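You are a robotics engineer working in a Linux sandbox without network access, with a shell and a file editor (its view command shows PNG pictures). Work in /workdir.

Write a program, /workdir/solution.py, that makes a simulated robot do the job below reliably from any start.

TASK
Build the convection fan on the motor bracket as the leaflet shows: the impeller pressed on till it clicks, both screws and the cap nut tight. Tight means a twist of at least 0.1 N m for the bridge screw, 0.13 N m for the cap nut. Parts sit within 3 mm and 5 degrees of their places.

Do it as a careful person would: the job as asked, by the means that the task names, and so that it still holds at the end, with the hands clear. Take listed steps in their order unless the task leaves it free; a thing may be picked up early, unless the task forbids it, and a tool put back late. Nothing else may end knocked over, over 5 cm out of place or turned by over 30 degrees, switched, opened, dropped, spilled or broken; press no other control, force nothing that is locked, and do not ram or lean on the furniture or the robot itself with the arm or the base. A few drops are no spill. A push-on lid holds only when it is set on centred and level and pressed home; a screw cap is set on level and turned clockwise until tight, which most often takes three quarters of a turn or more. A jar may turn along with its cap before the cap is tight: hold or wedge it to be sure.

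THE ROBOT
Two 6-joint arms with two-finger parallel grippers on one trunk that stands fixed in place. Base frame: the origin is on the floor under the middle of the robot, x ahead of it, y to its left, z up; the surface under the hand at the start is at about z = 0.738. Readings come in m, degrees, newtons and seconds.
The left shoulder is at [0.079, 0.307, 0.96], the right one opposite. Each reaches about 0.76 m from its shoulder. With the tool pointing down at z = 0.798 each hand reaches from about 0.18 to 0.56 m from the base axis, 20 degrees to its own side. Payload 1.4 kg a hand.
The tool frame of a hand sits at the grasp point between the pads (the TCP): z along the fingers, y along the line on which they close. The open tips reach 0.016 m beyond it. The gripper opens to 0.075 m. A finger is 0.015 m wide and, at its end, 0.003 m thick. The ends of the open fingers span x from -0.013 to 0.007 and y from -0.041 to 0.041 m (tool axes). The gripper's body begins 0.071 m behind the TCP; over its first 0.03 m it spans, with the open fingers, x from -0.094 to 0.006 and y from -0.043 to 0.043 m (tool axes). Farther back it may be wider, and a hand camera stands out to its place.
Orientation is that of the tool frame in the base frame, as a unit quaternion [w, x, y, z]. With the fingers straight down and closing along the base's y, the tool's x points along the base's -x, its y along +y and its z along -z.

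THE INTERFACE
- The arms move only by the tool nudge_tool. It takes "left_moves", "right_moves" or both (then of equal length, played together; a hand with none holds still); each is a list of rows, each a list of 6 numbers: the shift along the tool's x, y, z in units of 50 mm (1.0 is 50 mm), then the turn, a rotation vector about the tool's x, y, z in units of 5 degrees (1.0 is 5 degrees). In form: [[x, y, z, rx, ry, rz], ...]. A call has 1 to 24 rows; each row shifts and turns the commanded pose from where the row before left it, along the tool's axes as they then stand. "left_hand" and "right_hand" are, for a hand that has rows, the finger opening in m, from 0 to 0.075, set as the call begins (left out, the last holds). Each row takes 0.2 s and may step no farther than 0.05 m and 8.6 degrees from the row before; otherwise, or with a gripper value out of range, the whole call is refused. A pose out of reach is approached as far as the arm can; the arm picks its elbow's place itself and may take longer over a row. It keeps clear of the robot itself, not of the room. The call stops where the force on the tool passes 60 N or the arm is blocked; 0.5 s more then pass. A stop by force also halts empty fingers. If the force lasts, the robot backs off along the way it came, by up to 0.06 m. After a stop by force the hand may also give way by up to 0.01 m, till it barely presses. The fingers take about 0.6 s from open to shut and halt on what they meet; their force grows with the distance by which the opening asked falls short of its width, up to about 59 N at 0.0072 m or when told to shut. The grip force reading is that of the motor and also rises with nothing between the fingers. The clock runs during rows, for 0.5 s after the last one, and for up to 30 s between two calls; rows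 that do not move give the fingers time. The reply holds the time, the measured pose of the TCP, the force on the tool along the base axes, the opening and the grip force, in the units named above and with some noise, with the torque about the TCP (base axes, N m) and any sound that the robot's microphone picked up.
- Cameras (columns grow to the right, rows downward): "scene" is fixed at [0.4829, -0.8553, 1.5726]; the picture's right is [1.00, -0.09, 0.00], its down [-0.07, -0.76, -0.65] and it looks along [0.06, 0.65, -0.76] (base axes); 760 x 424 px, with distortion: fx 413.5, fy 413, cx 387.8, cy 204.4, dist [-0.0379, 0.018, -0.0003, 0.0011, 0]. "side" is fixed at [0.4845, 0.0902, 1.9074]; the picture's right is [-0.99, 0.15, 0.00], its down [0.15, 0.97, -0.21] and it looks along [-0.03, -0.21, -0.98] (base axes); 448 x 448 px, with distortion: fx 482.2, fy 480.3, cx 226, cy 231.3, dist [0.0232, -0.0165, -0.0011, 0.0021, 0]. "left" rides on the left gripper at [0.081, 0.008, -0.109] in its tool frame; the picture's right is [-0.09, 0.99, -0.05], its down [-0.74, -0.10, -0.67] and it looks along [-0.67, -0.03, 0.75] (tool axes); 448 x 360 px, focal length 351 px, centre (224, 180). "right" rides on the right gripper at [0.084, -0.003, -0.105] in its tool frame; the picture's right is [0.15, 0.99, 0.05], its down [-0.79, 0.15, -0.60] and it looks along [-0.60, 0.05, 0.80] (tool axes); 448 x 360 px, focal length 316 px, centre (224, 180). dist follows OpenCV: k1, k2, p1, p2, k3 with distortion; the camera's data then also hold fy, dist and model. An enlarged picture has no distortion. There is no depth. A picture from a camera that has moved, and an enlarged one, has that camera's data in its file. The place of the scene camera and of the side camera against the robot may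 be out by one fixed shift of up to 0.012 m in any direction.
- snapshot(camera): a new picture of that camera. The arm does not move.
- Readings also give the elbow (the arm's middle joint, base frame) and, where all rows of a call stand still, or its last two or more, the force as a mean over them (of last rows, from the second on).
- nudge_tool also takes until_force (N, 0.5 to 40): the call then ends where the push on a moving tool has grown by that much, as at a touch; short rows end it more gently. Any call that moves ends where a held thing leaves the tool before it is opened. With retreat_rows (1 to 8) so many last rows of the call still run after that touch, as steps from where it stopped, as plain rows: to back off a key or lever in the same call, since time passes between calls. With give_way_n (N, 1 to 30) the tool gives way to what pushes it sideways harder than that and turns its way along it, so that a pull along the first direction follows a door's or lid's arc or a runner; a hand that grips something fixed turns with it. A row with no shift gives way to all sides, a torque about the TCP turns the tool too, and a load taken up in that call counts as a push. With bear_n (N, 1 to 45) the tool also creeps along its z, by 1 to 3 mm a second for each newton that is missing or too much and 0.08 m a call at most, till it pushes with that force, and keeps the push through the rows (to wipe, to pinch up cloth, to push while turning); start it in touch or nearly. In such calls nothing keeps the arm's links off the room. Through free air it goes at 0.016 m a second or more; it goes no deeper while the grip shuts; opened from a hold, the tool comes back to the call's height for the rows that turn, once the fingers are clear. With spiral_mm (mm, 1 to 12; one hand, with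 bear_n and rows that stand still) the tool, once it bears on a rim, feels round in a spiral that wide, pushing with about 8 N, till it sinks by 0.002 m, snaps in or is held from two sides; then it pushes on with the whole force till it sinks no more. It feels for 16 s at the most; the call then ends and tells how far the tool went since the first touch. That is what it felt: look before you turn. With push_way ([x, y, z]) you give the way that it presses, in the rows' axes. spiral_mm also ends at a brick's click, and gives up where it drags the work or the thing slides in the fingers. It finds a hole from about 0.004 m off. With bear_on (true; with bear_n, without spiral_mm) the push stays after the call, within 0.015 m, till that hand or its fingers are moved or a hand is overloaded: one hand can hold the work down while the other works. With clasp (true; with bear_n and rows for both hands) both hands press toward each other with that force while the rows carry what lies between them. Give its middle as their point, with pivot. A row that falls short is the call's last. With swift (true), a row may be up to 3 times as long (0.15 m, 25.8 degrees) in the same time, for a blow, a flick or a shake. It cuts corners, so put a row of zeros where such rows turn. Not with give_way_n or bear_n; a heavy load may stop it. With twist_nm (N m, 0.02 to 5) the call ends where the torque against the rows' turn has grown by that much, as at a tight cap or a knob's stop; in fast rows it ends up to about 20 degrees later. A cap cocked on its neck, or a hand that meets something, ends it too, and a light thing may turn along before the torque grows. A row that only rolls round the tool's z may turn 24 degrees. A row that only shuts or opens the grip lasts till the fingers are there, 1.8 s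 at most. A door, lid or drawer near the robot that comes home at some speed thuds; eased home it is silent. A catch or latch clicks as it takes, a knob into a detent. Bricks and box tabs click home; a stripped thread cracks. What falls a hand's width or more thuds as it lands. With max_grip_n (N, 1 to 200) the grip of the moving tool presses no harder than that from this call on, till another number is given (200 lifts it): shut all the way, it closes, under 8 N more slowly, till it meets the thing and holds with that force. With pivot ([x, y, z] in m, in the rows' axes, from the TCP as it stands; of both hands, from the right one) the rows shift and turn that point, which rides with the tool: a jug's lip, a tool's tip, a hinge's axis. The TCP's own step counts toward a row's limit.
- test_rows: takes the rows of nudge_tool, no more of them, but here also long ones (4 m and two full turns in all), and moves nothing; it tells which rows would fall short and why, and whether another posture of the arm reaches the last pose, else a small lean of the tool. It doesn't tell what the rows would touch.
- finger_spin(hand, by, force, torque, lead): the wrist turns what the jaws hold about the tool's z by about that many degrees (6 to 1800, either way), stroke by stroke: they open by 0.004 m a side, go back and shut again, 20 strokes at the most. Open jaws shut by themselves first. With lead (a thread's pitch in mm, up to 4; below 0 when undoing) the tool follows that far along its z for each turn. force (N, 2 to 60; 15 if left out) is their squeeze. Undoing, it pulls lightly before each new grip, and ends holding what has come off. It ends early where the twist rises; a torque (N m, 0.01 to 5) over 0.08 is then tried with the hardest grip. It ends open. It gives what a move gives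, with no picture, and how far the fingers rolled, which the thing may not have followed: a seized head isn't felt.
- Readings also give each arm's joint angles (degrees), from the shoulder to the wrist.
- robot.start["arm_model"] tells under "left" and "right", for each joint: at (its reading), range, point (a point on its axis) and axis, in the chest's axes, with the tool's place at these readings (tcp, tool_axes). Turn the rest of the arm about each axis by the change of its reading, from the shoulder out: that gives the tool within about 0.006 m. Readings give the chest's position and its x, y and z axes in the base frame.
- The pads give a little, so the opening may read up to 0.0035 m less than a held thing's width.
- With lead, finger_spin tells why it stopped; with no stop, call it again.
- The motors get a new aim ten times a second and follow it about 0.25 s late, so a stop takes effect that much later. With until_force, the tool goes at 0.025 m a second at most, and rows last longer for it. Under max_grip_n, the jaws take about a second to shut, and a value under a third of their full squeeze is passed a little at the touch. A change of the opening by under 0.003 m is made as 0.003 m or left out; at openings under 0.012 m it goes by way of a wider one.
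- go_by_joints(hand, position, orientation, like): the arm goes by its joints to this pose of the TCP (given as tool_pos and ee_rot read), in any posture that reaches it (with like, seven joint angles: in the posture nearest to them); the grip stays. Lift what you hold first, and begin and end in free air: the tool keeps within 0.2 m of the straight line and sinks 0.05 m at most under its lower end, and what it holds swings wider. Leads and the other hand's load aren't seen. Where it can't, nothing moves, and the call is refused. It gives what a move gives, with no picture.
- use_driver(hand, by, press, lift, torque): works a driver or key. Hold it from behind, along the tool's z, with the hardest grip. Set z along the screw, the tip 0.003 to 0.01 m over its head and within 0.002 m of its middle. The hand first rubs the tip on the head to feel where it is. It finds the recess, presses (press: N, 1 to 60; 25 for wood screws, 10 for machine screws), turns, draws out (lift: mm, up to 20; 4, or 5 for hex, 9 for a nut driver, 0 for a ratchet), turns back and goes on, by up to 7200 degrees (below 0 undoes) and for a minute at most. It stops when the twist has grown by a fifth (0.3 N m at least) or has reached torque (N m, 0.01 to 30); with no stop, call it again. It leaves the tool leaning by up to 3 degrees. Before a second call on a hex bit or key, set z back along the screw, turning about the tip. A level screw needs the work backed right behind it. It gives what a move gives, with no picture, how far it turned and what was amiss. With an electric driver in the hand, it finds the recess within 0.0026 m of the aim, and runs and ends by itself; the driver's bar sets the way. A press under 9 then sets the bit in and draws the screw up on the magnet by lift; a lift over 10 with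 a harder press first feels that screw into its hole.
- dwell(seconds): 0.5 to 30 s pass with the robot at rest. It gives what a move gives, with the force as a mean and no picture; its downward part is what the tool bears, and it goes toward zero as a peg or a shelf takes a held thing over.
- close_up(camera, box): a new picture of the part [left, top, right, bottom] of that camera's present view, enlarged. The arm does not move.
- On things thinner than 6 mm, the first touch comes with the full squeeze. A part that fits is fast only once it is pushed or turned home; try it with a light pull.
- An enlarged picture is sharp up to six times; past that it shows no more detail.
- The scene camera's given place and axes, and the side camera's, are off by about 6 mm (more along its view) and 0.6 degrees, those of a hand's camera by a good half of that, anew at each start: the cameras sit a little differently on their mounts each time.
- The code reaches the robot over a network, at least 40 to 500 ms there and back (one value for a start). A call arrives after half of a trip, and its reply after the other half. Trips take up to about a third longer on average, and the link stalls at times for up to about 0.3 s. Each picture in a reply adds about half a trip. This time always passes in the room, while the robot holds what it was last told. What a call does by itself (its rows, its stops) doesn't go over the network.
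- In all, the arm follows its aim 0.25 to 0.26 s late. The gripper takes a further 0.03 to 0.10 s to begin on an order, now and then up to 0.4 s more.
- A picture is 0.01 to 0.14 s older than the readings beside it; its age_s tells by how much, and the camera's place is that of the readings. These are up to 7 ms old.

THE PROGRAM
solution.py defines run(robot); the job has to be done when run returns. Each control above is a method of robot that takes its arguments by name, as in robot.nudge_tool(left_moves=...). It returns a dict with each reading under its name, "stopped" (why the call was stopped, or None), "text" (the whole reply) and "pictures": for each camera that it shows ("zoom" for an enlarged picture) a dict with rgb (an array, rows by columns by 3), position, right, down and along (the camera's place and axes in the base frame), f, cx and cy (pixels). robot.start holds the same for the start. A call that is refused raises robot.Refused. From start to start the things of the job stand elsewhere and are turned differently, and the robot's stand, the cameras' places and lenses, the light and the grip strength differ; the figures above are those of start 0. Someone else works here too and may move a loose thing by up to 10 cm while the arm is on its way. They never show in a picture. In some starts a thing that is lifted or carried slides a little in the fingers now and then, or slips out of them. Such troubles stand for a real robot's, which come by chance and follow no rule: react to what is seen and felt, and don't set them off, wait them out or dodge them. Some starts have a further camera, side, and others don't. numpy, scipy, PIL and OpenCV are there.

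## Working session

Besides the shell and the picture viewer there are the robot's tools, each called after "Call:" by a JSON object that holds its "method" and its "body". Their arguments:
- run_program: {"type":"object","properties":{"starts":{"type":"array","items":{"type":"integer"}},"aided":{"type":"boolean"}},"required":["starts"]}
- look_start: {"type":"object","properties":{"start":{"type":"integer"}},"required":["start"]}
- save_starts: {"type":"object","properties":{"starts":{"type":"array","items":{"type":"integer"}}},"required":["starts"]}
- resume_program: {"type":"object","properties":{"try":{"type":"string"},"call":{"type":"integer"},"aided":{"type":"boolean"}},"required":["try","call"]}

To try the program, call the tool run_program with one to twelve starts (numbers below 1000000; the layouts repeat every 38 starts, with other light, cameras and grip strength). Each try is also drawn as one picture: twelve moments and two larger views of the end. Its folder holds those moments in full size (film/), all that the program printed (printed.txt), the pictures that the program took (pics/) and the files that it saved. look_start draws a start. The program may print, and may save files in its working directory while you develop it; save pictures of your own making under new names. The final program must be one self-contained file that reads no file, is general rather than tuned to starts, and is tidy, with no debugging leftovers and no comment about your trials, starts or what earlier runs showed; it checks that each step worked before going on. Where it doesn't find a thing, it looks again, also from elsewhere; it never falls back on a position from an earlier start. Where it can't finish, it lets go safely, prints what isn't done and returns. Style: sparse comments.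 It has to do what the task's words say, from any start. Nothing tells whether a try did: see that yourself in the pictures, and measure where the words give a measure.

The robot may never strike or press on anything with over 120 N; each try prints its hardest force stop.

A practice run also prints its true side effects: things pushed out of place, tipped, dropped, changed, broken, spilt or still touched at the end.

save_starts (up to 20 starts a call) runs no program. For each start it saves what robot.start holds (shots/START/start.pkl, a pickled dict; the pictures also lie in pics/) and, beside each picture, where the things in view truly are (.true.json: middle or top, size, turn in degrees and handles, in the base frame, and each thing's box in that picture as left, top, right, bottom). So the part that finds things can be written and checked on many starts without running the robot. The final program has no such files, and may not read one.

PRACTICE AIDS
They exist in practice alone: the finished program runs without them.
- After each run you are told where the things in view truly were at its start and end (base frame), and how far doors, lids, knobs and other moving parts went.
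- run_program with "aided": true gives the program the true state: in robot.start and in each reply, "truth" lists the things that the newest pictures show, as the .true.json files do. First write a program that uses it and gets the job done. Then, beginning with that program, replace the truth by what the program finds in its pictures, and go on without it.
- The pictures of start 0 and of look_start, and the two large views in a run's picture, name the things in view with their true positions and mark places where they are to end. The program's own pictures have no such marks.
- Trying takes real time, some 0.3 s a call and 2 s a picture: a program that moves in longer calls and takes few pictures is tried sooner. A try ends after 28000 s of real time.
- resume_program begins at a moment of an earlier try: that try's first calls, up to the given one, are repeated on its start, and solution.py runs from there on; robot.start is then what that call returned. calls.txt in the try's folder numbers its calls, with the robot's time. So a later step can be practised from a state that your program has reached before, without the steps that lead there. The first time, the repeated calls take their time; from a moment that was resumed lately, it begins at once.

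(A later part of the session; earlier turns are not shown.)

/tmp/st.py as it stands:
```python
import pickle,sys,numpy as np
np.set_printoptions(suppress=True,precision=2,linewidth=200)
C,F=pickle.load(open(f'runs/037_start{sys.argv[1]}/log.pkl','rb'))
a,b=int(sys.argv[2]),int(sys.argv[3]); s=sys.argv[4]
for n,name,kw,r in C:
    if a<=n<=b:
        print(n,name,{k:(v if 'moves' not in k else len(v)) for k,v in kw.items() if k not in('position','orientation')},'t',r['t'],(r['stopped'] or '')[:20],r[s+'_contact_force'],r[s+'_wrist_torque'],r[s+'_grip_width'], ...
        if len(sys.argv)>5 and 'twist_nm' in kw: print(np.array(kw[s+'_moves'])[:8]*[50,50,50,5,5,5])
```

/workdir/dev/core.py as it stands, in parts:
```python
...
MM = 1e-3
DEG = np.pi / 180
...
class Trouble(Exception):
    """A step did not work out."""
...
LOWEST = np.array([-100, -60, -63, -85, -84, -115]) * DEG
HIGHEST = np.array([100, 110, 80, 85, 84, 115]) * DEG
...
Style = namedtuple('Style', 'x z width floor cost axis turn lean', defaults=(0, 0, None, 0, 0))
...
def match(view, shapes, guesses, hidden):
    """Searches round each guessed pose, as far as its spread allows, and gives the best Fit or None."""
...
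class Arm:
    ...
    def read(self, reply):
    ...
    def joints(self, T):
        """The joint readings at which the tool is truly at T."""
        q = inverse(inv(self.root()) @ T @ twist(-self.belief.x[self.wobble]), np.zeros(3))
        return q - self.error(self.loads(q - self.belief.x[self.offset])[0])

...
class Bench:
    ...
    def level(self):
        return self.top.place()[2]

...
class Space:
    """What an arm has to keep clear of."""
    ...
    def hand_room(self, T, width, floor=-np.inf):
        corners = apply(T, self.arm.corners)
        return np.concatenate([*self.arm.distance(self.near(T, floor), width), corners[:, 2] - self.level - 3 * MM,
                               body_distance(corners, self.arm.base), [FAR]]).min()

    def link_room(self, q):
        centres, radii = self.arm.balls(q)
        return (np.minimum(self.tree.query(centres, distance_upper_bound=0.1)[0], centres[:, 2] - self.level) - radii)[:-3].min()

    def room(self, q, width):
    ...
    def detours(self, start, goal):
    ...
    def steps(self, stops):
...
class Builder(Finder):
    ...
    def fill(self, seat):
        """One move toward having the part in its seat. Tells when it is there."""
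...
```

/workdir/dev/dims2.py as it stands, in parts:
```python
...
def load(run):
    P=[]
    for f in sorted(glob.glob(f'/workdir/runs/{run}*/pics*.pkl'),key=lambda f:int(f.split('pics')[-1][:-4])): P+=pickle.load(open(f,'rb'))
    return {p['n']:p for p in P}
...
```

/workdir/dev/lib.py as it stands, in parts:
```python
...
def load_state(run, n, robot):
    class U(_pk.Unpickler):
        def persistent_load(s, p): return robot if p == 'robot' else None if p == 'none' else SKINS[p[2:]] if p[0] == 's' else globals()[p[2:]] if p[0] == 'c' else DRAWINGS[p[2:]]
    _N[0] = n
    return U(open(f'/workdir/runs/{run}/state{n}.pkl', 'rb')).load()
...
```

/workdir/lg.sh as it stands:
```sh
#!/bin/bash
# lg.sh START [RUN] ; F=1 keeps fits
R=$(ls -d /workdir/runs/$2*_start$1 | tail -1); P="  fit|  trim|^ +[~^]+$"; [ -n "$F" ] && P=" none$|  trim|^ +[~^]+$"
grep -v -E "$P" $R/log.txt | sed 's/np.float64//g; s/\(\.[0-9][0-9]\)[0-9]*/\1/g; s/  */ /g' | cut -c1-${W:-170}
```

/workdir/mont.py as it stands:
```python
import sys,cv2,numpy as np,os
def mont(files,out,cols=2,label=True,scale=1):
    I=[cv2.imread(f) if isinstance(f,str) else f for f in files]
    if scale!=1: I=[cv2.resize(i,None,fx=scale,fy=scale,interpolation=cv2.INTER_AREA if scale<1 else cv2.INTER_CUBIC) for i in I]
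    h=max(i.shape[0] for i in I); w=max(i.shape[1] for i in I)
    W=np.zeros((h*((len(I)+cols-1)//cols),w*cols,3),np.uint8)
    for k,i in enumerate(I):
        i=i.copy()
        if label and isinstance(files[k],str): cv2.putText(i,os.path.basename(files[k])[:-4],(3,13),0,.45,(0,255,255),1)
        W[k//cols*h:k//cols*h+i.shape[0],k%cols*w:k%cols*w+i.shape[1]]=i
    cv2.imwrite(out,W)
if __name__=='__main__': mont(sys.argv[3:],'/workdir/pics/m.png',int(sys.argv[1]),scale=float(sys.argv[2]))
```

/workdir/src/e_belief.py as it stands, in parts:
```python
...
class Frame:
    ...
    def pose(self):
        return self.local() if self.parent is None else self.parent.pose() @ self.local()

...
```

```bash
cd /workdir && cat > win.sh <<'E'
#!/bin/bash
# win.sh START RUN FROM TO
/workdir/lg.sh $1 $2 | awk -F'[# ]' -v a=$3 -v b=$4 '$2>=a && $2<=b' | grep -v "CHECKP\|torque grew" | sed 's/Style(x=\([-0-9.]*\), z=\([-0-9.]*\).*)/S(\1,\2)/' | cut -c1-${C:-170}
E
chmod +x win.sh; export W=250; ./win.sh 2 037 659 722; echo; ./win.sh 3 037 330 362; echo; F=1 ./win.sh 4 037 349 364 | grep -v "fit.*\(stator\|bracket\)"
```

```text
#673 pick miss [ 1.11 -1.67 2.14]
#674 width 2.59 57.8 [([392, -88, 804], 148.0, 0), ([629, 199, 747], 16.0, 89)]
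#675 TROUBLE the grip on the screw missed []
#677 PLAN screw inf
#677 halfway screw 1 6.99 inf
#677 PICK screw [631.04 195.19 740.25] left tilt 32.0 room 4.03 cost 4.47 S(0,) q [-11.71 68.57 -38.28 34.29 -13.66 -20.41]
#679 TROUBLE the screw is not where it should be [([392, -88, 804], 148.0, 0), ([630, 197, 746], 20.0, 76)]
#680 SEARCH screw [array([0.63, 0.2 , 0.74])] False [([392, -88, 804], 148.0, 0), ([630, 197, 746], 20.0, 76)]
#683 cand screw [632.05 187.87 740.22] 1.01
#684 confirm left screw [634.09 187.85 739.24] 0.70 1.00 201 0.75 0.00
#684 FOUND screw [632.98 194.94 741.52] 0.2 [([392, -88, 804], 148.0, 0), ([630, 197, 746], 20.0, 76)]
#684 PLAN screw inf
#684 halfway screw 1 6.39 inf
#684 PICK screw [635.24 187.06 739.47] left tilt 32.0 room 5.66 cost 3.87 S(0,) q [-12.96 71.66 -43.98 37.93 -15.4 -23.5 ]
#687 TROUBLE the screw is not where it should be [([392, -88, 804], 148.0, 0), ([630, 197, 746], 20.0, 76)]
#688 SEARCH screw [array([0.63, 0.19, 0.74])] False [([392, -88, 804], 148.0, 0), ([630, 197, 746], 20.0, 76)]
#690 cand screw [624.34 180.93 740.22] 0.98
#691 confirm left screw [625.76 182.53 740.5 ] 0.57 1.00 255 0.69 0.00
#691 FOUND screw [623.22 191.07 742.01] 0.2 [([392, -88, 804], 148.0, 0), ([630, 197, 746], 20.0, 76)]
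#691 PLAN screw 3.91
#691 halfway screw 1 1.91 1.91
#691 PICK screw [625.46 183.18 739.96] left tilt 50.0 room 6.27 cost 1.51 S(0,13.8) q [ -0.09 78.85 -54.12 50.86 47.52 67.17]
#700 pick miss [1.53 0.55 0.51]
#701 width 9.2 58.3 [([392, -88, 804], 148.0, 0), ([634, 197, 746], 17.0, 75)]
#702 MOUNT screw left short 0.0 q [-61.18 72.39 -55.59 70. -24.87 108.47]
#702 TROUBLE the left arm finds no free way []
#707 MOUNT screw left short 0.0 q [-61.49 70.99 -52.02 68.09 -24.72 109.08]
#707 TROUBLE the left arm finds no free way []
#712 MOUNT screw left short 0.0 q [-61.34 70.99 -52.17 68.02 -24.85 108.86]
#712 TROUBLE the left arm finds no free way []
#717 SET DOWN screw [ 427.1 -264.1 740.23] 0.24 q [-61.16 79.69 -52.02 20.08 -23.92 -19.83]

#332 seated True [-25.93 0.49 43.13] [ 0.18 -0.19] T(-25,1,43 y-115 t0)
#332 PLAN short spacer 1.49
#332 PICK short spacer [604.26 255.61 734.09] left tilt 16.0 room 6.23 cost 0.19 S(0,7) q [ -4.98 73.61 -52.12 55.47 -9.13 -38.04]
#342 pick miss [-0.42 -0.61 -0.02]
#343 width 14.39 57.1 [([604, 251, 745], -21.0, 0), ([347, -10, 785], -115.0, 0)]
#344 MOUNT short spacer left short 0.0 q [-39.15 36.68 6.94 41.91 16.89 75.18]
#344 TROUBLE the left arm finds no free way []
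#347 MOUNT short spacer left short 0.0 q [-39.02 36.63 7.03 41.91 16.89 75.29]
#347 TROUBLE the left arm finds no free way []
#350 MOUNT short spacer left short 0.0 q [-39.02 36.63 7.03 41.92 16.89 75.31]
#350 TROUBLE the left arm finds no free way []
#353 SET DOWN short spacer [490. 310. 733.51] 1.0 q [ 1.41 43.29 7.67 22.8 1.65 2.57]
#358 lower [-0.63 -0.26 -1.07] [-0.8, 0.2, 3.4] [([486, 306, 742], -60.0, 0), ([347, -10, 785], -115.0, 0)]
#359 lower [ 0.72 0. -1.22] [-1.8, -0.6, 3.7] [([488, 306, 742], -60.0, 1), ([347, -10, 785], -115.0, 0)]

#350 fit right rotor score 0.77 n 106 share 0.61 strain 5.7 d [0.01 0.03 0.03] [-0.07 -0.1 -0.02]
#350 fit right nut score 0.88 n 54 share 1.00 strain 95.4 d [-0.06 1.84 -0.47] [-0.02 0.15 0.1 ]
#350 fit right short spacer score 0.88 n 63 share 0.90 strain 23.9 d [-0.64 -0.3 2.32] [ 0.11 -0.04 -0.03]
#350 fit right short spacer score 0.83 n 58 share 0.91 strain 0.6 d [0.19 0.2 0.58] [ 0.16 -0.17 -0. ]
#351 fit right short spacer score 0.91 n 145 share 0.87 strain 1.2 d [ 0.05 0.01 -0.2 ] [-0.09 0.09 -0. ]
#351 fit right rotor score 0.85 n 63 share 0.15 strain 2.9 d [-0.01 0.03 -0.04] [-0.01 0.03 0.01]
#351 seated True [25.93 0.29 43.5 ] [ 0.03 -0.1 ] T(27,1,43 y41 t0)
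#351 PLAN bush 1.29
#351 PICK bush [368.68 142.2 733.07] right tilt 16.0 room 7.0 cost 0.06 S(0,6) q [ 56.12 67.5 -41.6 44.95 -0.56 -5.27]
#353 fit right bush score 0.97 n 140 share 1.00 strain 3.6 d [-1.99 0.8 -0.18] [-0.06 0.1 -5.62]
#353 fit right bridge score 0.88 n 88 share 0.25 strain 0.1 d [-0.02 -0.07 0.09] [-0. 0.05 0.02]
#356 fit right bush score 0.02 n 170 share 1.00 strain 0.0 d [-0.06 0.02 -0.01] [-0. 0. 0.]
#356 fit right bush score 0.02 n 170 share 1.00 strain 0.6 d [ 0.01 -1.12 -0.31] [-0.02 0.01 -0.03]
#356 TROUBLE the bush cannot be made out between the fingers []
#358 PLAN bush 1.37
#358 PICK bush [368.66 142.18 733.07] right tilt 16.0 room 10.00 cost 0.13 S(0,6) q [ 56.31 68.52 -43.63 47.68 -6.99 -29.12]
#360 fit right bush score 0.02 n 140 share 1.00 strain 0.1 d [-0.02 -0.39 -0.44] [-0.06 0.03 -0.02]
#360 fit right bush score 0.03 n 132 share 0.94 strain 2.5 d [ 4.94 -8.46 -0.48] [-0.08 0.02 -0.07]
#360 TROUBLE the bush is not where it should be [([451, 115, 741], 112.0, 0)]
#361 SEARCH bush [array([0.37, 0.14, 0.74])] False [([451, 115, 741], 112.0, 0)]
#363 fit right bridge score 0.98 n 137 share 1.00 strain 2.4 d [ 0.6 -0.68 1.59] [-0.11 -0.41 -0.03]
#363 cand bush [440.87 118.79 733.24] 0.65
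#364 fit right bush score 0.92 n 39 share 0.25 strain 8.0 d [ 6. -2.93 2.51] [-0.02 -0.24 0.08]
#364 confirm right bush [446.87 115.86 735.75] 0.92 0.25 39 1.00 0.00
#364 fit right bush score 0.37 n 94 share 0.52 strain 4.0 d [10.89 -5.68 2.51] [ -0.56 0.43 105.54]
#364 confirm right bush [445.5 112.9 743.75] 0.37 0.52 94 0.83 0.00
#364 cand bush [245. 127.02 733.24] 0.45
```

```bash
cd /workdir; export W=250; F=1 ./win.sh 7 037 215 222 | head -14; echo; F=1 ./win.sh 7 037 300 302;  echo; ./win.sh 7 037 540 580; echo; ./win.sh 8 037 484 520; F=1 ./win.sh 8 037 1226 1229
```

```text
#215 width 20.9 56.0 [([651, -97, 777], 68.0, 0)]
#216 SET DOWN bracket [ 420.32 -104.26 744.84] 0.99 q [ 17.45 41.98 8.74 36.8 -40.45 -89.13]
#218 fit right bracket score 0.37 n 276 share 0.73 strain 24.1 d [-1.92 1.31 1.47] [ 1.03 -0.29 0.33]
#218 fit right bracket score 0.35 n 268 share 0.76 strain 11.7 d [1.3 0.08 1.87] [ 0.37 0.81 -0.83]
#218 fit right bracket score 0.37 n 276 share 0.73 strain 24.1 d [-1.92 1.31 1.47] [ 1.03 -0.29 0.33]
#218 fit right bracket score 0.33 n 266 share 0.82 strain 1.4 d [ 0.84 -4.35 1.27] [-1.45 -0.19 -7.8 ]
#218 TROUBLE the bracket is not where it should be [([422, -111, 797], 122.0, 3)]
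#220 SET DOWN bracket [ 420.32 -104.26 744.84] 0.99 q [ 17.22 42.01 8.88 36.58 -40.49 -89.29]

#300 width 6.8 56.3 [([729, 115, 807], 13.0, 0)]
#301 MOUNT rotor left short 0.0 q [-43.71 39.76 18.09 -21.24 12.12 5.85]
#302 TROUBLE the rotor is not where it should be [([422, -103, 870], -40.0, 1)]

#541 stuck 10.13 [ 4.23 -4.84 18.16] [0.9, -0.7, 8.3] T(-6,-1,74 y121 t2)
#544 stuck 9.30 [ 4.82 -4.65 18.09] [1.0, -0.8, 6.1] T(-6,-2,74 y121 t2)
#547 stuck 9.60 [ 3.87 -4.82 18.17] [0.3, -1.0, 3.9] T(-6,-2,74 y121 t2)
#549 slid 0.0 [ 3.42 -5.15 19.89] [1.5, -0.5, -0.1] T(-6,-0,74 y120 t1)
#557 seated False [-1.86 0.73 58.53] [0.54 0.22] T(-3,1,58 y119 t0)
#557 TROUBLE the bridge is not home []
#559 PLAN bridge 1.28
#559 PICK bridge [422.23 -96.17 803.33] right tilt 0.0 room 6.58 cost 0.53 S(0,5) q [22.74 39.82 -3.31 53.91 -0.97 79.8 ]
#568 pick miss [-0.53 -0.82 -0.67]
#569 width 21.7 56.1 [([425, -99, 811], 119.0, 0)]
#570 MOUNT bridge right short 0.0 q [22.78 40.67 -3.69 53.31 -1.23 79.1 ]
#579 peck bridge 0 [-0.52 -0.24 -0.33] [-0.9, 0.2, 1.2] T(-4,3,126 y121 t0)
#580 wiggled [ 4.45 0.1 -2.9 ] T(-6,-1,122 y120 t1)

#487 peck short spacer 2 [-0.38 0.93 -2.3 ] [0.1, -0.1, 0.7] T(-26,-1,58 y164 t1)
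#488 stuck 2.70 [-0.29 0.05 11.39] [2.1, -0.5, 11.7] T(-26,-1,58 y164 t0)
#491 stuck 3.59 [-1.8 -0.75 12.51] [2.5, -0.5, 9.9] T(-23,-1,58 y164 t1)
#494 stuck 3.74 [-5.02 0.55 12.54] [2.4, 0.0, 10.6] T(-21,-5,58 y164 t1)
#497 stuck 3.71 [-5.33 -1.64 12.35] [0.3, 0.0, 7.4] T(-20,-4,58 y164 t1)
#500 stuck 3.68 [-3.42 -1.37 12.37] [2.2, -0.8, 10.5] T(-21,-2,58 y164 t1)
#502 slid 0.0 [-6.05 -2.13 13.78] [1.4, -1.3, 2.6] T(-19,-5,58 y164 t2)
#502 TROUBLE the short spacer does not go in far enough []
#506 MOUNT short spacer left short 0.0 q [-22.33 46.17 -11.3 53.18 -0.24 -32.89]
#517 peck short spacer 0 [-0.77 0.42 -2.61] [-0.5, 0.5, 1.5] T(-26,-1,57 y164 t1)
#518 stuck 2.38 [-0.02 0.21 6.68] [2.3, -0.7, 9.6] T(-26,-1,52 y164 t0)
#1226 fit right bracket score 0.74 n 29 share 0.07 strain 24.3 d [ 3.58 5.84 10.03] [ 1.06 -0.61 -0.13]
#1226 fit right bracket score 0.61 n 28 share 0.07 strain 4.7 d [0.21 8.99 2.64] [ 0.3 -0.18 0.08]
#1226 fit right impeller score 0.14 n 514 share 0.69 strain 0.2 d [ 0.06 -0.09 0.08] [0.04 0.03 0.02]
#1226 fit right stator score 0.20 n 243 share 0.45 strain 1.5 d [-0.11 -0.17 -0.05] [ 0.09 -0.02 -0.09]
#1226 fit right bridge score 0.07 n 20 share 0.11 strain 0.4 d [0.04 0.04 0.18] [-0.06 -0.03 0.05]
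#1226 fit right nut score 0.12 n 92 share 1.00 strain 1.1 d [-0.34 0.28 -0.08] [-0.05 -0.15 0.04]
#1226 fit right washer score 0.45 n 31 share 0.38 strain 10.4 d [-0.68 0.78 -1.13] [ 0.18 -0.12 0. ]
#1226 fit right short spacer score 0.08 n 12 share 0.17 strain 0.4 d [-0.11 0.17 0.31] [-0.02 -0.03 0.02]
#1226 WEDGE [-120.69 65. -90. ] -131.63 0.81
#1229 fit right impeller score 0.14 n 530 share 0.75 strain 1.8 d [-0.63 0.51 -0.52] [-0.05 -0. 0.12]
#1229 fit right impeller score 0.17 n 556 share 0.80 strain 1.0 d [0.12 0.04 0.3 ] [ 0.18 -0.26 20.26]
#1229 TROUBLE the impeller cannot be made out []
#1229 Traceback (most recent call last):
#1229 real 5416.11 cpu 247.17
```

```bash
cd /workdir; export W=250; F=1 ./win.sh 8 037 1220 1226 | head -20; R=runs/037_start; ls ${R}8/f122* ${R}7/f030[0-9].jpg ${R}2/f06[678]*; python3 mont.py 3 1 ${R}8/f1226.jpg ${R}8/f1229.jpg ${R}7/f0218.jpg ${R}2/f0679.jpg ${R}2/f0687.jpg ${R}4/f0364.jpg
```

```text
#1220 TROUBLE the left arm was stopped: stopped in row 15 (left hand): the held thing left the tool; the commanded pose is now the measured one []
#1226 fit right bracket score 0.74 n 29 share 0.07 strain 24.3 d [ 3.58 5.84 10.03] [ 1.06 -0.61 -0.13]
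#1226 fit right bracket score 0.61 n 28 share 0.07 strain 4.7 d [0.21 8.99 2.64] [ 0.3 -0.18 0.08]
#1226 fit right impeller score 0.14 n 514 share 0.69 strain 0.2 d [ 0.06 -0.09 0.08] [0.04 0.03 0.02]
#1226 fit right stator score 0.20 n 243 share 0.45 strain 1.5 d [-0.11 -0.17 -0.05] [ 0.09 -0.02 -0.09]
#1226 fit right bridge score 0.07 n 20 share 0.11 strain 0.4 d [0.04 0.04 0.18] [-0.06 -0.03 0.05]
#1226 fit right nut score 0.12 n 92 share 1.00 strain 1.1 d [-0.34 0.28 -0.08] [-0.05 -0.15 0.04]
#1226 fit right washer score 0.45 n 31 share 0.38 strain 10.4 d [-0.68 0.78 -1.13] [ 0.18 -0.12 0. ]
#1226 fit right short spacer score 0.08 n 12 share 0.17 strain 0.4 d [-0.11 0.17 0.31] [-0.02 -0.03 0.02]
#1226 WEDGE [-120.69 65. -90. ] -131.63 0.81
runs/037_start2/f0662.jpg
runs/037_start2/f0665.jpg
runs/037_start2/f0679.jpg
runs/037_start2/f0684.jpg
runs/037_start2/f0687.jpg
runs/037_start7/f0306.jpg
runs/037_start8/f1226.jpg
runs/037_start8/f1229.jpg
```

View /workdir/pics/m.png

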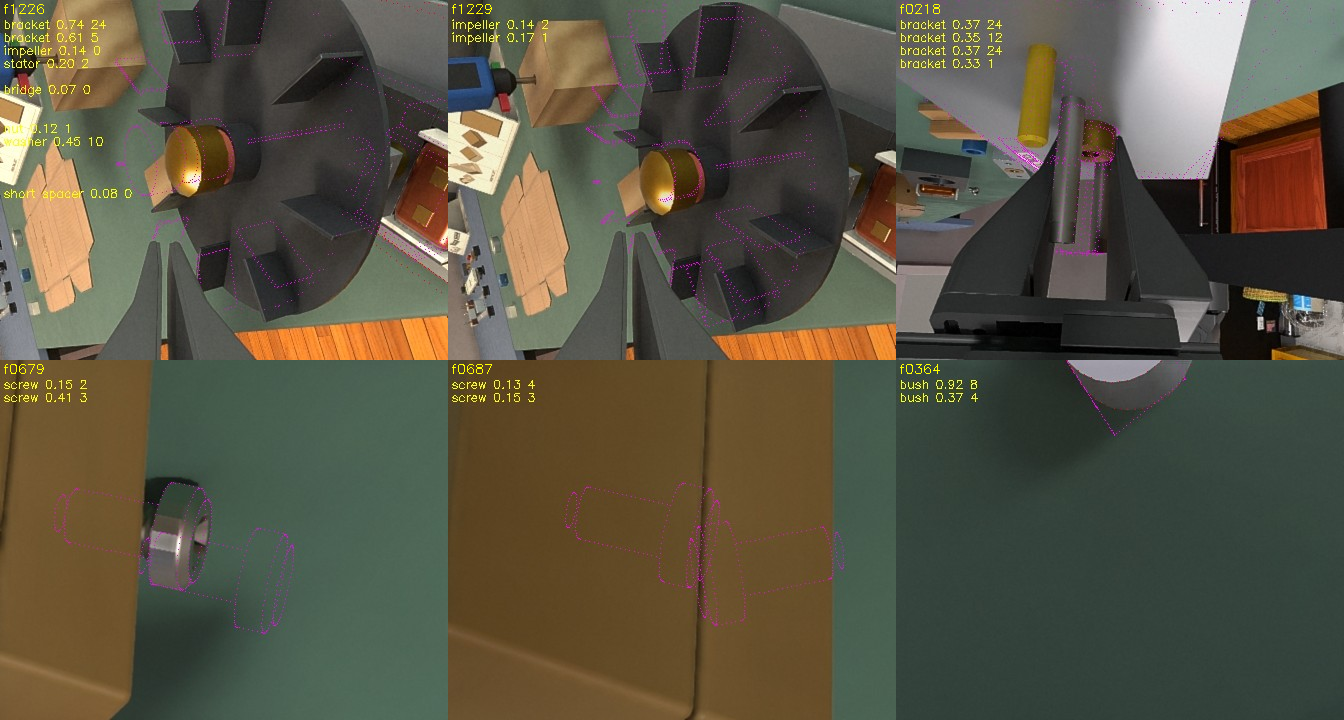

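```bash
cd /workdir; cat dev/off.py; ls runs/037_start3/state34* runs/037_start2/state70*; cat > /tmp/b.py <<'E'
exec(open('/workdir/dev/off.py').read())
def say(*a): print(*a)
class R: 
    class Refused(Exception): pass
for run,n in (('037_start3',344),('037_start2',702)):
    B=load_state(run,n,R())
    seat=next(s for s in B.seats if not s.done)
    def travel(arm,T,opening=None):
        goal=np.clip(arm.joints(T), LOWEST + DEG, HIGHEST - DEG); S=Space(B,arm); w=arm.width
        print(arm.q/DEG, goal/DEG, [S.room(q,w)/MM for q in (arm.q,goal)], arm.pose()[:3,3],T[:3,3])
        for d in S.detours(arm.q,goal):
            route=S.steps([arm.q,*d,goal]); r=[S.room(q,w) for q in route]; k=int(np.argmin(r)); q=route[k]
            print(len(route),k,'%.1f hand %.1f link %.1f'%(r[k]/MM,S.hand_room(arm.pose(q),w)/MM,S.link_room(q)/MM),arm.pose(q)[:3,3]/MM,q/DEG)
        c=B.clutter; c=c[c[:,2]>B.level()+.15]; c=c[norm(c[:,:2]-arm.pose()[:2,3],axis=1)<.15]; print(c.min(0),c.max(0))
        raise Trouble()
    B.travel=travel
    try: B.fill(seat)
    except Trouble as e: print(e)
E
python3 /tmp/b.py; cat src/e_belief.py | sed -n 45,101p; sed -n 1,108p src/b_shapes.py | grep -n "class \|def "
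```

```text
exec(open('/workdir/dev/lib.py').read())
import sys; _OUT=sys.stdout; SAVE_FITS=False
runs/037_start2/state702.pkl
runs/037_start3/state344.pkl
MOUNT short spacer left short 0.0 q [-39.15  36.68   6.94  41.91  16.89  75.18]
[ -5.23  74.56 -62.18  64.76  -9.83 -40.94] [-39.05  30.37  -1.22  56.44  16.89  75.27] [np.float64(20.338344323612837), np.float64(15.661053294424704)] [0.61 0.25 0.79] [0.37 0.04 0.87]
24 3 -12.6 hand -12.6 link 1.8 [570.45 199.75 811.28] [-11.38  66.53 -51.1   63.25  -4.97 -19.81]
27 6 -10.2 hand -10.2 link 14.3 [519.36 210.31 783.5 ] [-11.38  69.46 -49.31  71.82  -4.97 -19.81]
29 8 -7.4 hand -7.4 link 17.8 [515.92 211.01 806.28] [-11.38  66.83 -49.31  74.44  -4.97 -19.81]
30 8 -3.4 hand -3.4 link 25.3 [511.48 211.92 829.68] [-11.38  64.21 -49.5   77.25  -4.97 -19.81]
33 2 -1.0 hand -1.0 link 31.9 [539.57 258.55 762.34] [ -5.23  77.06 -60.    76.31  -9.83 -40.94]
35 2 1.1 hand 1.1 link 32.4 [538.65 258.66 771.85] [ -5.23  75.99 -60.    77.38  -9.83 -40.94]
37 2 0.0 hand 0.0 link 32.3 [538.89 258.63 769.48] [ -5.23  76.26 -60.    77.11  -9.83 -40.94]
42 2 0.5 hand 0.5 link 32.3 [538.84 258.64 769.95] [ -5.23  76.21 -60.    77.17  -9.83 -40.94]
36 2 1.1 hand 1.1 link 32.4 [538.65 258.66 771.85] [ -5.23  75.99 -60.    77.38  -9.83 -40.94]
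42 2 -1.0 hand -1.0 link 31.9 [539.57 258.55 762.34] [ -5.23  77.06 -60.    76.31  -9.83 -40.94]
49 2 1.1 hand 1.1 link 32.4 [538.65 258.66 771.85] [ -5.23  75.99 -60.    77.38  -9.83 -40.94]
37 2 1.1 hand 1.1 link 32.4 [538.65 258.66 771.85] [ -5.23  75.99 -60.    77.38  -9.83 -40.94]
41 2 -1.0 hand -1.0 link 31.9 [539.57 258.55 762.34] [ -5.23  77.06 -60.    76.31  -9.83 -40.94]
46 2 1.1 hand 1.1 link 32.4 [538.65 258.66 771.85] [ -5.23  75.99 -60.    77.38  -9.83 -40.94]
[0.63 0.14 0.89] [0.7  0.19 0.98]

MOUNT screw left short 0.0 q [-61.18  72.39 -55.59  70.   -24.87 108.47]
[ -0.25  75.91 -55.74  54.76  47.96  66.99] [-61.25  72.07 -59.84  74.6  -24.88 108.4 ] [np.float64(25.0), np.float64(6.673208229917938)] [0.62 0.2  0.79] [ 0.4  -0.14  0.84]
19 15 -7.9 hand -7.9 link 183.4 [ 423.62 -123.36  830.96] [-57.66  72.29 -59.6   73.44 -20.59 105.96]
21 17 -7.9 hand -7.9 link 185.2 [ 423.54 -123.24  832.72] [-57.66  72.22 -59.85  73.76 -20.59 105.96]
25 20 -7.8 hand -7.8 link 184.4 [ 420.78 -121.45  831.8 ] [-57.86  72.37 -60.    74.73 -20.83 106.1 ]
27 20 -12.0 hand -12.0 link 33.6 [414.73 -75.51 786.61] [-54.83  76.55 -60.    81.28 -17.21 104.04]
30 21 -9.6 hand -9.6 link 175.8 [420.37 -79.86 814.17] [-54.47  73.36 -60.    81.59 -16.79 103.8 ]
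30 22 -4.8 hand -4.8 link 189.5 [ 408.92 -102.45  847.77] [-57.86  70.31 -60.    81.96 -20.83 106.1 ]
34 29 -2.0 hand -2.0 link 159.0 [ 387.95 -110.52  809.89] [-61.25  75.31 -60.    82.   -24.88 108.4 ]
38 34 -1.6 hand -1.6 link 173.1 [ 396.07 -125.64  825.37] [-61.25  73.61 -59.92  78.3  -24.88 108.4 ]
38 33 3.8 hand 3.8 link 200.8 [ 384.99 -125.34  878.62] [-61.25  59.43 -45.16  70.41 -20.36  98.54]
46 41 -2.2 hand -2.2 link 146.8 [ 386.2  -107.2   797.56] [-61.25  76.71 -60.    82.   -24.88 108.4 ]
50 46 -1.8 hand -1.8 link 174.0 [ 396.17 -125.84  826.25] [-61.25  73.51 -59.92  78.3  -24.88 108.4 ]
40 36 5.1 hand 5.1 link 194.4 [ 395.14 -133.68  867.81] [-61.25  65.73 -54.14  74.17 -22.62 103.47]
46 41 -2.2 hand -2.2 link 146.8 [ 386.2  -107.2   797.56] [-61.25  76.71 -60.    82.   -24.88 108.4 ]
48 44 -1.8 hand -1.8 link 174.0 [ 396.17 -125.84  826.25] [-61.25  73.51 -59.92  78.3  -24.88 108.4 ]


def deviations(across, up, tilt, turn):
    return np.array([across * MM, across * MM, up * MM, tilt * DEG, tilt * DEG, turn * DEG])


class Frame:
    """A pose, known with some error, against a parent frame."""

    def __init__(self, belief, parent, T, errors):
        self.belief, self.parent, self.T, self.own = belief, parent, T, belief.add(errors)

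    def fix(self, parent, T):
        self.parent, self.T = parent, inv(parent.pose()) @ T
        self.belief.fade(self.own, 0, 0)

    def doubt(self, errors, axes=np.eye(3), pivot=np.zeros(3)):
        """The covariance of errors along axes of the base frame and about a point of this one."""
        M = np.kron(np.eye(2), self.pose()[:3, :3].T @ axes)
        M[:3, 3:] = np.cross(pivot, M[3:, 3:].T).T
        return M @ np.diag(np.square(errors)) @ M.T

    def loosen(self, doubt):
        self.T = self.local()
        self.belief.x[self.own] = 0
        self.belief.fade(self.own, 1, doubt)

    def local(self):
        return self.T @ twist(self.belief.x[self.own])

    def pose(self):
        return self.local() if self.parent is None else self.parent.pose() @ self.local()

    def place(self, point=(0, 0, 0)):
        return apply(self.pose(), point)

    def slots(self):
        return self.own + ([] if self.parent is None else self.parent.slots())


class Thing(Frame):
    def __init__(self, kind, *placing):
        super().__init__(*placing)
        self.kind, self.shapes, self.skin, self.weight = kind, DRAWINGS[kind], SKINS[kind], WEIGHTS.get(kind, 0)
        self.middle = (self.skin.min(0) + self.skin.max(0)) / 2
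        self.size = norm(self.skin - self.middle, axis=1).max()

    def points(self):
        return apply(self.pose(), self.skin)

    def turns(self, most):
        """Steps of turning about the vertical through its middle, as far as they make it look different."""
        up, step = self.pose()[2, :3], np.clip(6 * MM / self.size, 5 * DEG, 15 * DEG)
        n = int(round(min(most, SYMMETRY.get(self.kind, 0) / 2 if abs(up[2]) > 0.9 else np.pi) / step))
        return [pose(self.middle, rot(up * k * step)) @ pose(-self.middle) for k in range(-n, n + 1)]


3:def spread(length, gap, least, most):
8:class Lines:
12:    def __init__(self, pairs):
15:    def edges(self, eye, gap):
25:class Hull:
28:    def __init__(self, corners):
32:    def distance(self, points):
35:    def hides(self, eye, points, margin):
41:class Box(Hull, Lines):
44:    def __init__(self, xs, ys, zs, tone=None, turn=0.0):
50:    def skin(self, gap):
56:class Round:
59:    def __init__(self, radius, zs, tone=None, x=0.0, bore=0.0):
65:    def circle(self, radius, z, gap):
70:    def edges(self, eye, gap):
82:    def hides(self, eye, points, margin):
91:    def skin(self, gap):
97:def path(*corners):
101:def patch(xs, ys, z):
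105:def vanes(count, radii, half, zs, tone):Traceback (most recent call last):
  File "/tmp/b.py", line 17, in <module>
    try: B.fill(seat)
         ~~~~~~^^^^^^
  File "<string>", line 2225, in fill
  File "<string>", line 1651, in mount
  File "<string>", line 1581, in thread
  File "/tmp/b.py", line 14, in travel
    c=B.clutter; c=c[c[:,2]>B.level()+.15]; c=c[norm(c[:,:2]-arm.pose()[:2,3],axis=1)<.15]; print(c.min(0),c.max(0))
                                                                                                  ~~~~~^^^
    return umr_minimum(a, axis, None, out, keepdims, initial, where)
ValueError: zero-size array to reduction operation minimum which has no identity
```

```bash
cd /workdir; sed -n 1,136p src/a_geom.py | sed -n '1,22p;72,136p'; sed -n 1,44p src/e_belief.py
```

```text
"""Builds the convection fan. Lengths are in metres, except the part drawings, which are in millimetres."""
import itertools
from collections import Counter, namedtuple
from contextlib import suppress

import cv2
import numpy as np
from numpy.linalg import inv, norm, solve
from scipy.ndimage import binary_erosion
from scipy.spatial import ConvexHull, cKDTree
from scipy.spatial.transform import Rotation

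MM = 1e-3
DEG = np.pi / 180
UP = np.array([0.0, 0.0, 1.0])


class Trouble(Exception):
    """A step did not work out."""


# ---------------------------------------------------------------- geometry
    """The least rotation that takes direction a to direction b."""
    axis = np.cross(a, b)
    return rot(axis / max(norm(axis), 1e-12) * angle_between(a, b))


def between(A, B, share):
    turn = untwist(inv(A) @ B)[3:]
    return pose(A[:3, 3] + share * (B[:3, 3] - A[:3, 3]), A[:3, :3] @ rot(turn * share))


def hand_axes(heading, tilt=0.0, lean=0.0):
    """Fingers down, then tilted toward the heading and leant to its side."""
    return rot(UP * heading) @ rot([lean, 0, 0]) @ rot([0, -tilt, 0]) @ np.diag([-1.0, 1.0, -1.0])


# ---------------------------------------------------------------- kinematics

JOINT_AXES = np.array([[0, 0, 1], [0, 1, 0], [0, 1, 0], [0, 1, 0], [0, 0, -1], [1, 0, 0]], float)
LINKS = np.array([[0.02, 0, 0], [0, 0, 0.264], [0.245, 0, 0.06], [0.074, 0, 0], [0, 0, 0], [0.1663, 0, -0.044]])
FLANGE = np.array([[0, 0, 1], [0, 1, 0], [-1, 0, 0]], float)
LOWEST = np.array([-100, -60, -63, -85, -84, -115]) * DEG
HIGHEST = np.array([100, 110, 80, 85, 84, 115]) * DEG


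def chain(q, base):
    """The joints' places and axes, and the tool's pose."""
    p, R, places, axes = base, np.eye(3), [], []
    for axis, link, angle in zip(JOINT_AXES, LINKS, q):
        places.append(p)
        axes.append(R @ axis)
        R = R @ rot(axis * angle)
        p = p + R @ link
    return np.array(places), np.array(axes), pose(p, R @ FLANGE)


def forward(q, base):
    return chain(q, base)[2]


def jacobian(q, base, point=(0, 0, 0)):
    places, axes, T = chain(q, base)
    return np.vstack([np.cross(axes, apply(T, point) - places).T, axes.T])


def inverse(T, base):
    R = T[:3, :3] @ FLANGE.T
    wrist = T[:3, 3] - R @ LINKS[5] - base
    q1 = bearing(wrist)
    M = rot(-UP * q1) @ R
    pitch, q5 = np.arctan2(-M[2, 0], M[0, 0]), -np.arcsin(np.clip(M[1, 0], -1, 1))
    q6 = np.arctan2(-M[1, 2], M[1, 1])
    r = np.hypot(wrist[0], wrist[1]) - LINKS[0, 0] - LINKS[3, 0] * np.cos(pitch)
    z = wrist[2] + LINKS[3, 0] * np.sin(pitch)
    a, b = LINKS[1, 2], np.hypot(LINKS[2, 0], LINKS[2, 2])
    bend = np.arccos(min(1.0, max(-1.0, (r * r + z * z - a * a - b * b) / (2 * a * b))))
    q2 = np.arctan2(r, z) - np.arctan2(b * np.sin(bend), a + b * np.cos(bend))
    q3 = bend - np.arctan2(LINKS[2, 0], LINKS[2, 2])
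    return np.array([q1, q2, q3, pitch - q2 - q3, q5, q6])


def slack(q):
    """How far the nearest joint is from its end."""
    return min((q - LOWEST).min(), (HIGHEST - q).min())


# ---------------------------------------------------------------- what is known

class Belief:
    """One Kalman filter over the errors of the arms, the cameras and the places of the things."""

    def __init__(self):
        self.x, self.P = np.zeros(0), np.zeros((0, 0))

    def add(self, deviations):
        slots = list(range(len(self.x), len(self.x) + len(deviations)))
        self.x, self.P = np.pad(self.x, (0, len(slots))), np.pad(self.P, (0, len(slots)))
        self.P[slots, slots] = np.square(deviations)
        return slots

    def fade(self, slots, keep, noise):
        self.x[slots] *= keep
        self.P[slots] *= keep
        self.P[:, slots] *= keep
        self.P[np.ix_(slots, slots)] += noise

    def slopes(self, quantity, slots):
        value, H = quantity(), []
        for slot in slots:
            self.x[slot] += 1e-6
            H.append((quantity() - value) / 1e-6)
            self.x[slot] -= 1e-6
        return value, np.array(H).T

    def relation(self, a, b):
        """The pose of frame b in frame a, and its covariance."""
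        T, slots = inv(a.pose()) @ b.pose(), sorted(set(a.slots()) ^ set(b.slots()))
        H = self.slopes(lambda: untwist(inv(a.pose() @ T) @ b.pose()), slots)[1]
        return T, H @ self.P[np.ix_(slots, slots)] @ H.T

    def learn(self, quantity, slots, info, pull=0.0):
        """Takes in that the quantity is about zero, with that information matrix."""
        before = self.x.copy()
        for _ in range(2):
            value, H = self.slopes(quantity, slots)
            PH = self.P[:, slots] @ H.T
            gain = PH @ inv(np.eye(len(value)) + info @ H @ PH[slots])
            self.x = before + gain @ (pull - info @ (value + H @ (before - self.x)[slots]))
        self.P -= gain @ info @ PH.T
        self.P = (self.P + self.P.T) / 2
```

```bash
cd /workdir; python3 /tmp/st.py 7 215 217 right | cut -c1-260; python3 - <<'E'
import pickle
C,F=pickle.load(open('runs/037_start7/log.pkl','rb'))
print([r for n,_,_,r in C if n==215][0]['text'][-900:])
E
grep -h "SET DOWN bracket" -B1 runs/03[5-7]*/log.txt | cut -c1-120 | head -20
```

```text
215 nudge_tool {'right_moves': 5, 'right_hand': 0.0} t 298.5  [2.6, -0.5, -1.2] [-0.02, -0.05, -0.09] 0.0209 56.0 [14.3, 77.0, 0.0, 32.8, 38.7, 64.8, -35.7] [0.6499, -0.1008, 0.7739]
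216 nudge_tool {'right_moves': 10} t 301.4  [-0.1, 0.1, -11.3] [0.0, -0.02, 0.01] 0.0205 56.0 [14.3, 76.2, 0.0, 31.3, 43.8, 64.7, -35.7] [0.6389, -0.1029, 0.7829]
217 nudge_tool {'right_moves': 13} t 305.1  [3.5, 0.1, -11.3] [-0.11, 0.0, 0.0] 0.0205 55.9 [17.5, 39.4, 0.0, 97.5, 40.9, 50.7, -89.1] [0.4264, -0.1101, 0.7952]
t: 298.5
left_tool_pos: [0.262, 0.5105, 0.9994]
left_ee_rot: [0.054, -0.415, 0.907, 0.037]
left_contact_force: [0.7, 1.3, 2.7]
left_mean force: [1.16, 1.39, 0.71]
left_wrist_torque: [0.02, 0.02, -0.02]
left_grip_width: 0.0749
left_grasp_force: 0.0
left_joint angles: [-45.7, 7.3, 0.0, 91.5, 73.8, 91.7, 3.4]
left_elbow: [0.0971, 0.338, 1.2219]
right_tool_pos: [0.6499, -0.1008, 0.7739]
right_ee_rot: [0.3, -0.45, 0.826, 0.157]
right_contact_force: [2.6, -0.5, -1.2]
right_mean force: [2.79, 0.18, 0.38]
right_wrist_torque: [-0.02, -0.05, -0.09]
right_grip_width: 0.0209
right_grasp_force: 56.0
right_joint angles: [14.3, 77.0, 0.0, 32.8, 38.7, 64.8, -35.7]
right_elbow: [0.3288, -0.232, 1.019]
right joints allow a turn about the tool's z of: [10.0, -80.0]
chest position: [-0.0, 0.0001, 0.9599]
chest axes: [[1.0, 0.0, 0.0], [0.0, 1.0, 0.0], [0.0, 0.0, 1.0]]
#207 width 21.7 54.9 [([437, -187, 764], 14.0, 0)]
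#208 SET DOWN bracket [357.5   17.87 732.49] 0.9999999999999999 q [ 48.2   59.37 -25.18  56.14  -0.22  -9.21]
--
#133 width 20.6 58.3 [([538, 36, 766], 97.0, 0)]
#134 SET DOWN bracket [434.45 133.24 733.75] 1.0 q [-24.73  41.21   8.25  35.27  14.98  73.1 ]
--
#146 width 20.7 50.3 [([562, 30, 760], -77.0, 0)]
#147 SET DOWN bracket [ 420.52 -104.36  730.04] 0.9999999999999999 q [-49.11  60.99 -26.79  31.54  -2.06  -4.27]
--
#189 width 20.799999999999997 56.9 [([496, -158, 765], 21.0, 0)]
#190 SET DOWN bracket [357.5   17.77 733.44] 1.0 q [ 47.52  58.94 -24.06  55.27   0.56  -5.16]
--
#278 width 20.7 49.9 [([554, 92, 777], 169.0, 0)]
#279 SET DOWN bracket [420.32 104.36 745.65] 1.0 q [-29.68  39.21   7.77  34.38 -14.21 -68.73]
--
#199 width 21.7 55.0 [([436, -187, 764], 14.0, 0)]
#200 SET DOWN bracket [357.5   17.87 732.68] 0.9999999999999999 q [ 46.91  44.6    2.32  27.22  -2.76 -10.18]
--
#127 width 20.7 56.5 [([486, -71, 765], -96.0, 0)]
#128 SET DOWN bracket [396.09 170.99 733.31] 1.0 q [ 54.41  69.43 -45.25  41.81  -0.73   4.32]
```

```bash
cd /workdir; python3 - <<'E'
import pickle,glob,re,collections
W=collections.defaultdict(list)
for d in sorted(glob.glob('runs/03[5-7]*')):
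    try: C,F=pickle.load(open(d+'/log.pkl','rb'))
    except Exception: continue
    R={n:r for n,_,_,r in C}; kind=None
    for l in open(d+'/log.txt'):
        m=re.match(r'#(\d+) PICK ([a-z ]+) \[.*\] (left|right)',l)
        if m: kind,side=m[2],m[3]
        m=re.match(r'#(\d+) width',l)
        if m and kind in('bracket','stator','rotor','impeller') and int(m[1])+2 in R:
            n=int(m[1]); W[kind].append((R[n+1][side+'_contact_force'][2],R[n+2][side+'_contact_force'][2] if side+'_contact_force' in R[n+2] else 0,round(1000*(R[n+1][side+'_tool_pos'][2]-R[n][side+'_tool_pos'][2]))))
for k,v in W.items(): print(k,v)
E
```

```text
bracket [(-13.0, -9.7, 18), (-4.3, -2.8, 60), (-5.0, -4.2, 46), (-6.9, -6.6, 36), (-9.8, -9.3, 25), (-12.8, -9.1, 20), (-5.1, -3.5, 44), (-5.6, -5.3, 39), (-6.2, -5.4, 34), (-8.6, -5.9, 31), (-11.4, -8.1, 24), (-11.3, -11.3, 9), (-9.5, -8.9, 27), (-5.2, -2.1, 53)]
rotor [(-3.6, -1.1, 26), (-3.5, -1.3, 28), (-2.6, -0.1, 31), (-3.0, -1.4, 30), (-2.8, -1.7, 28), (-3.9, -1.8, 27), (-2.3, -0.3, 29), (-4.1, -3.8, 25), (-2.3, -1.9, 31), (-2.3, 0.4, 28), (-2.2, -0.7, 30), (-2.2, 0.1, 34), (-1.7, 0.0, 30), (-3.1, -1.3, 28), (-1.4, -0.3, 33)]
stator [(-5.9, -2.8, 32), (-6.9, -4.0, 30), (-7.4, -3.7, 26), (-6.3, -4.9, 34), (-7.2, -5.5, 24), (-5.2, -2.4, 35), (-6.2, -3.5, 30), (-7.8, -6.6, 25), (-8.2, -4.0, 31), (-6.5, -5.2, 27), (-6.9, -4.7, 34), (-5.6, -6.3, 30), (-5.0, -5.9, 31), (-6.8, -4.4, 28), (-8.2, -4.7, 25), (-6.4, -4.6, 28)]
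impeller [(-2.2, -0.4, 30), (-2.7, 1.0, 31), (-2.5, -0.4, 29), (-2.4, -0.7, 34), (-3.8, -1.9, 16), (-4.9, -2.9, 29), (-1.1, -0.8, 32), (-4.7, -4.6, 24)]
```

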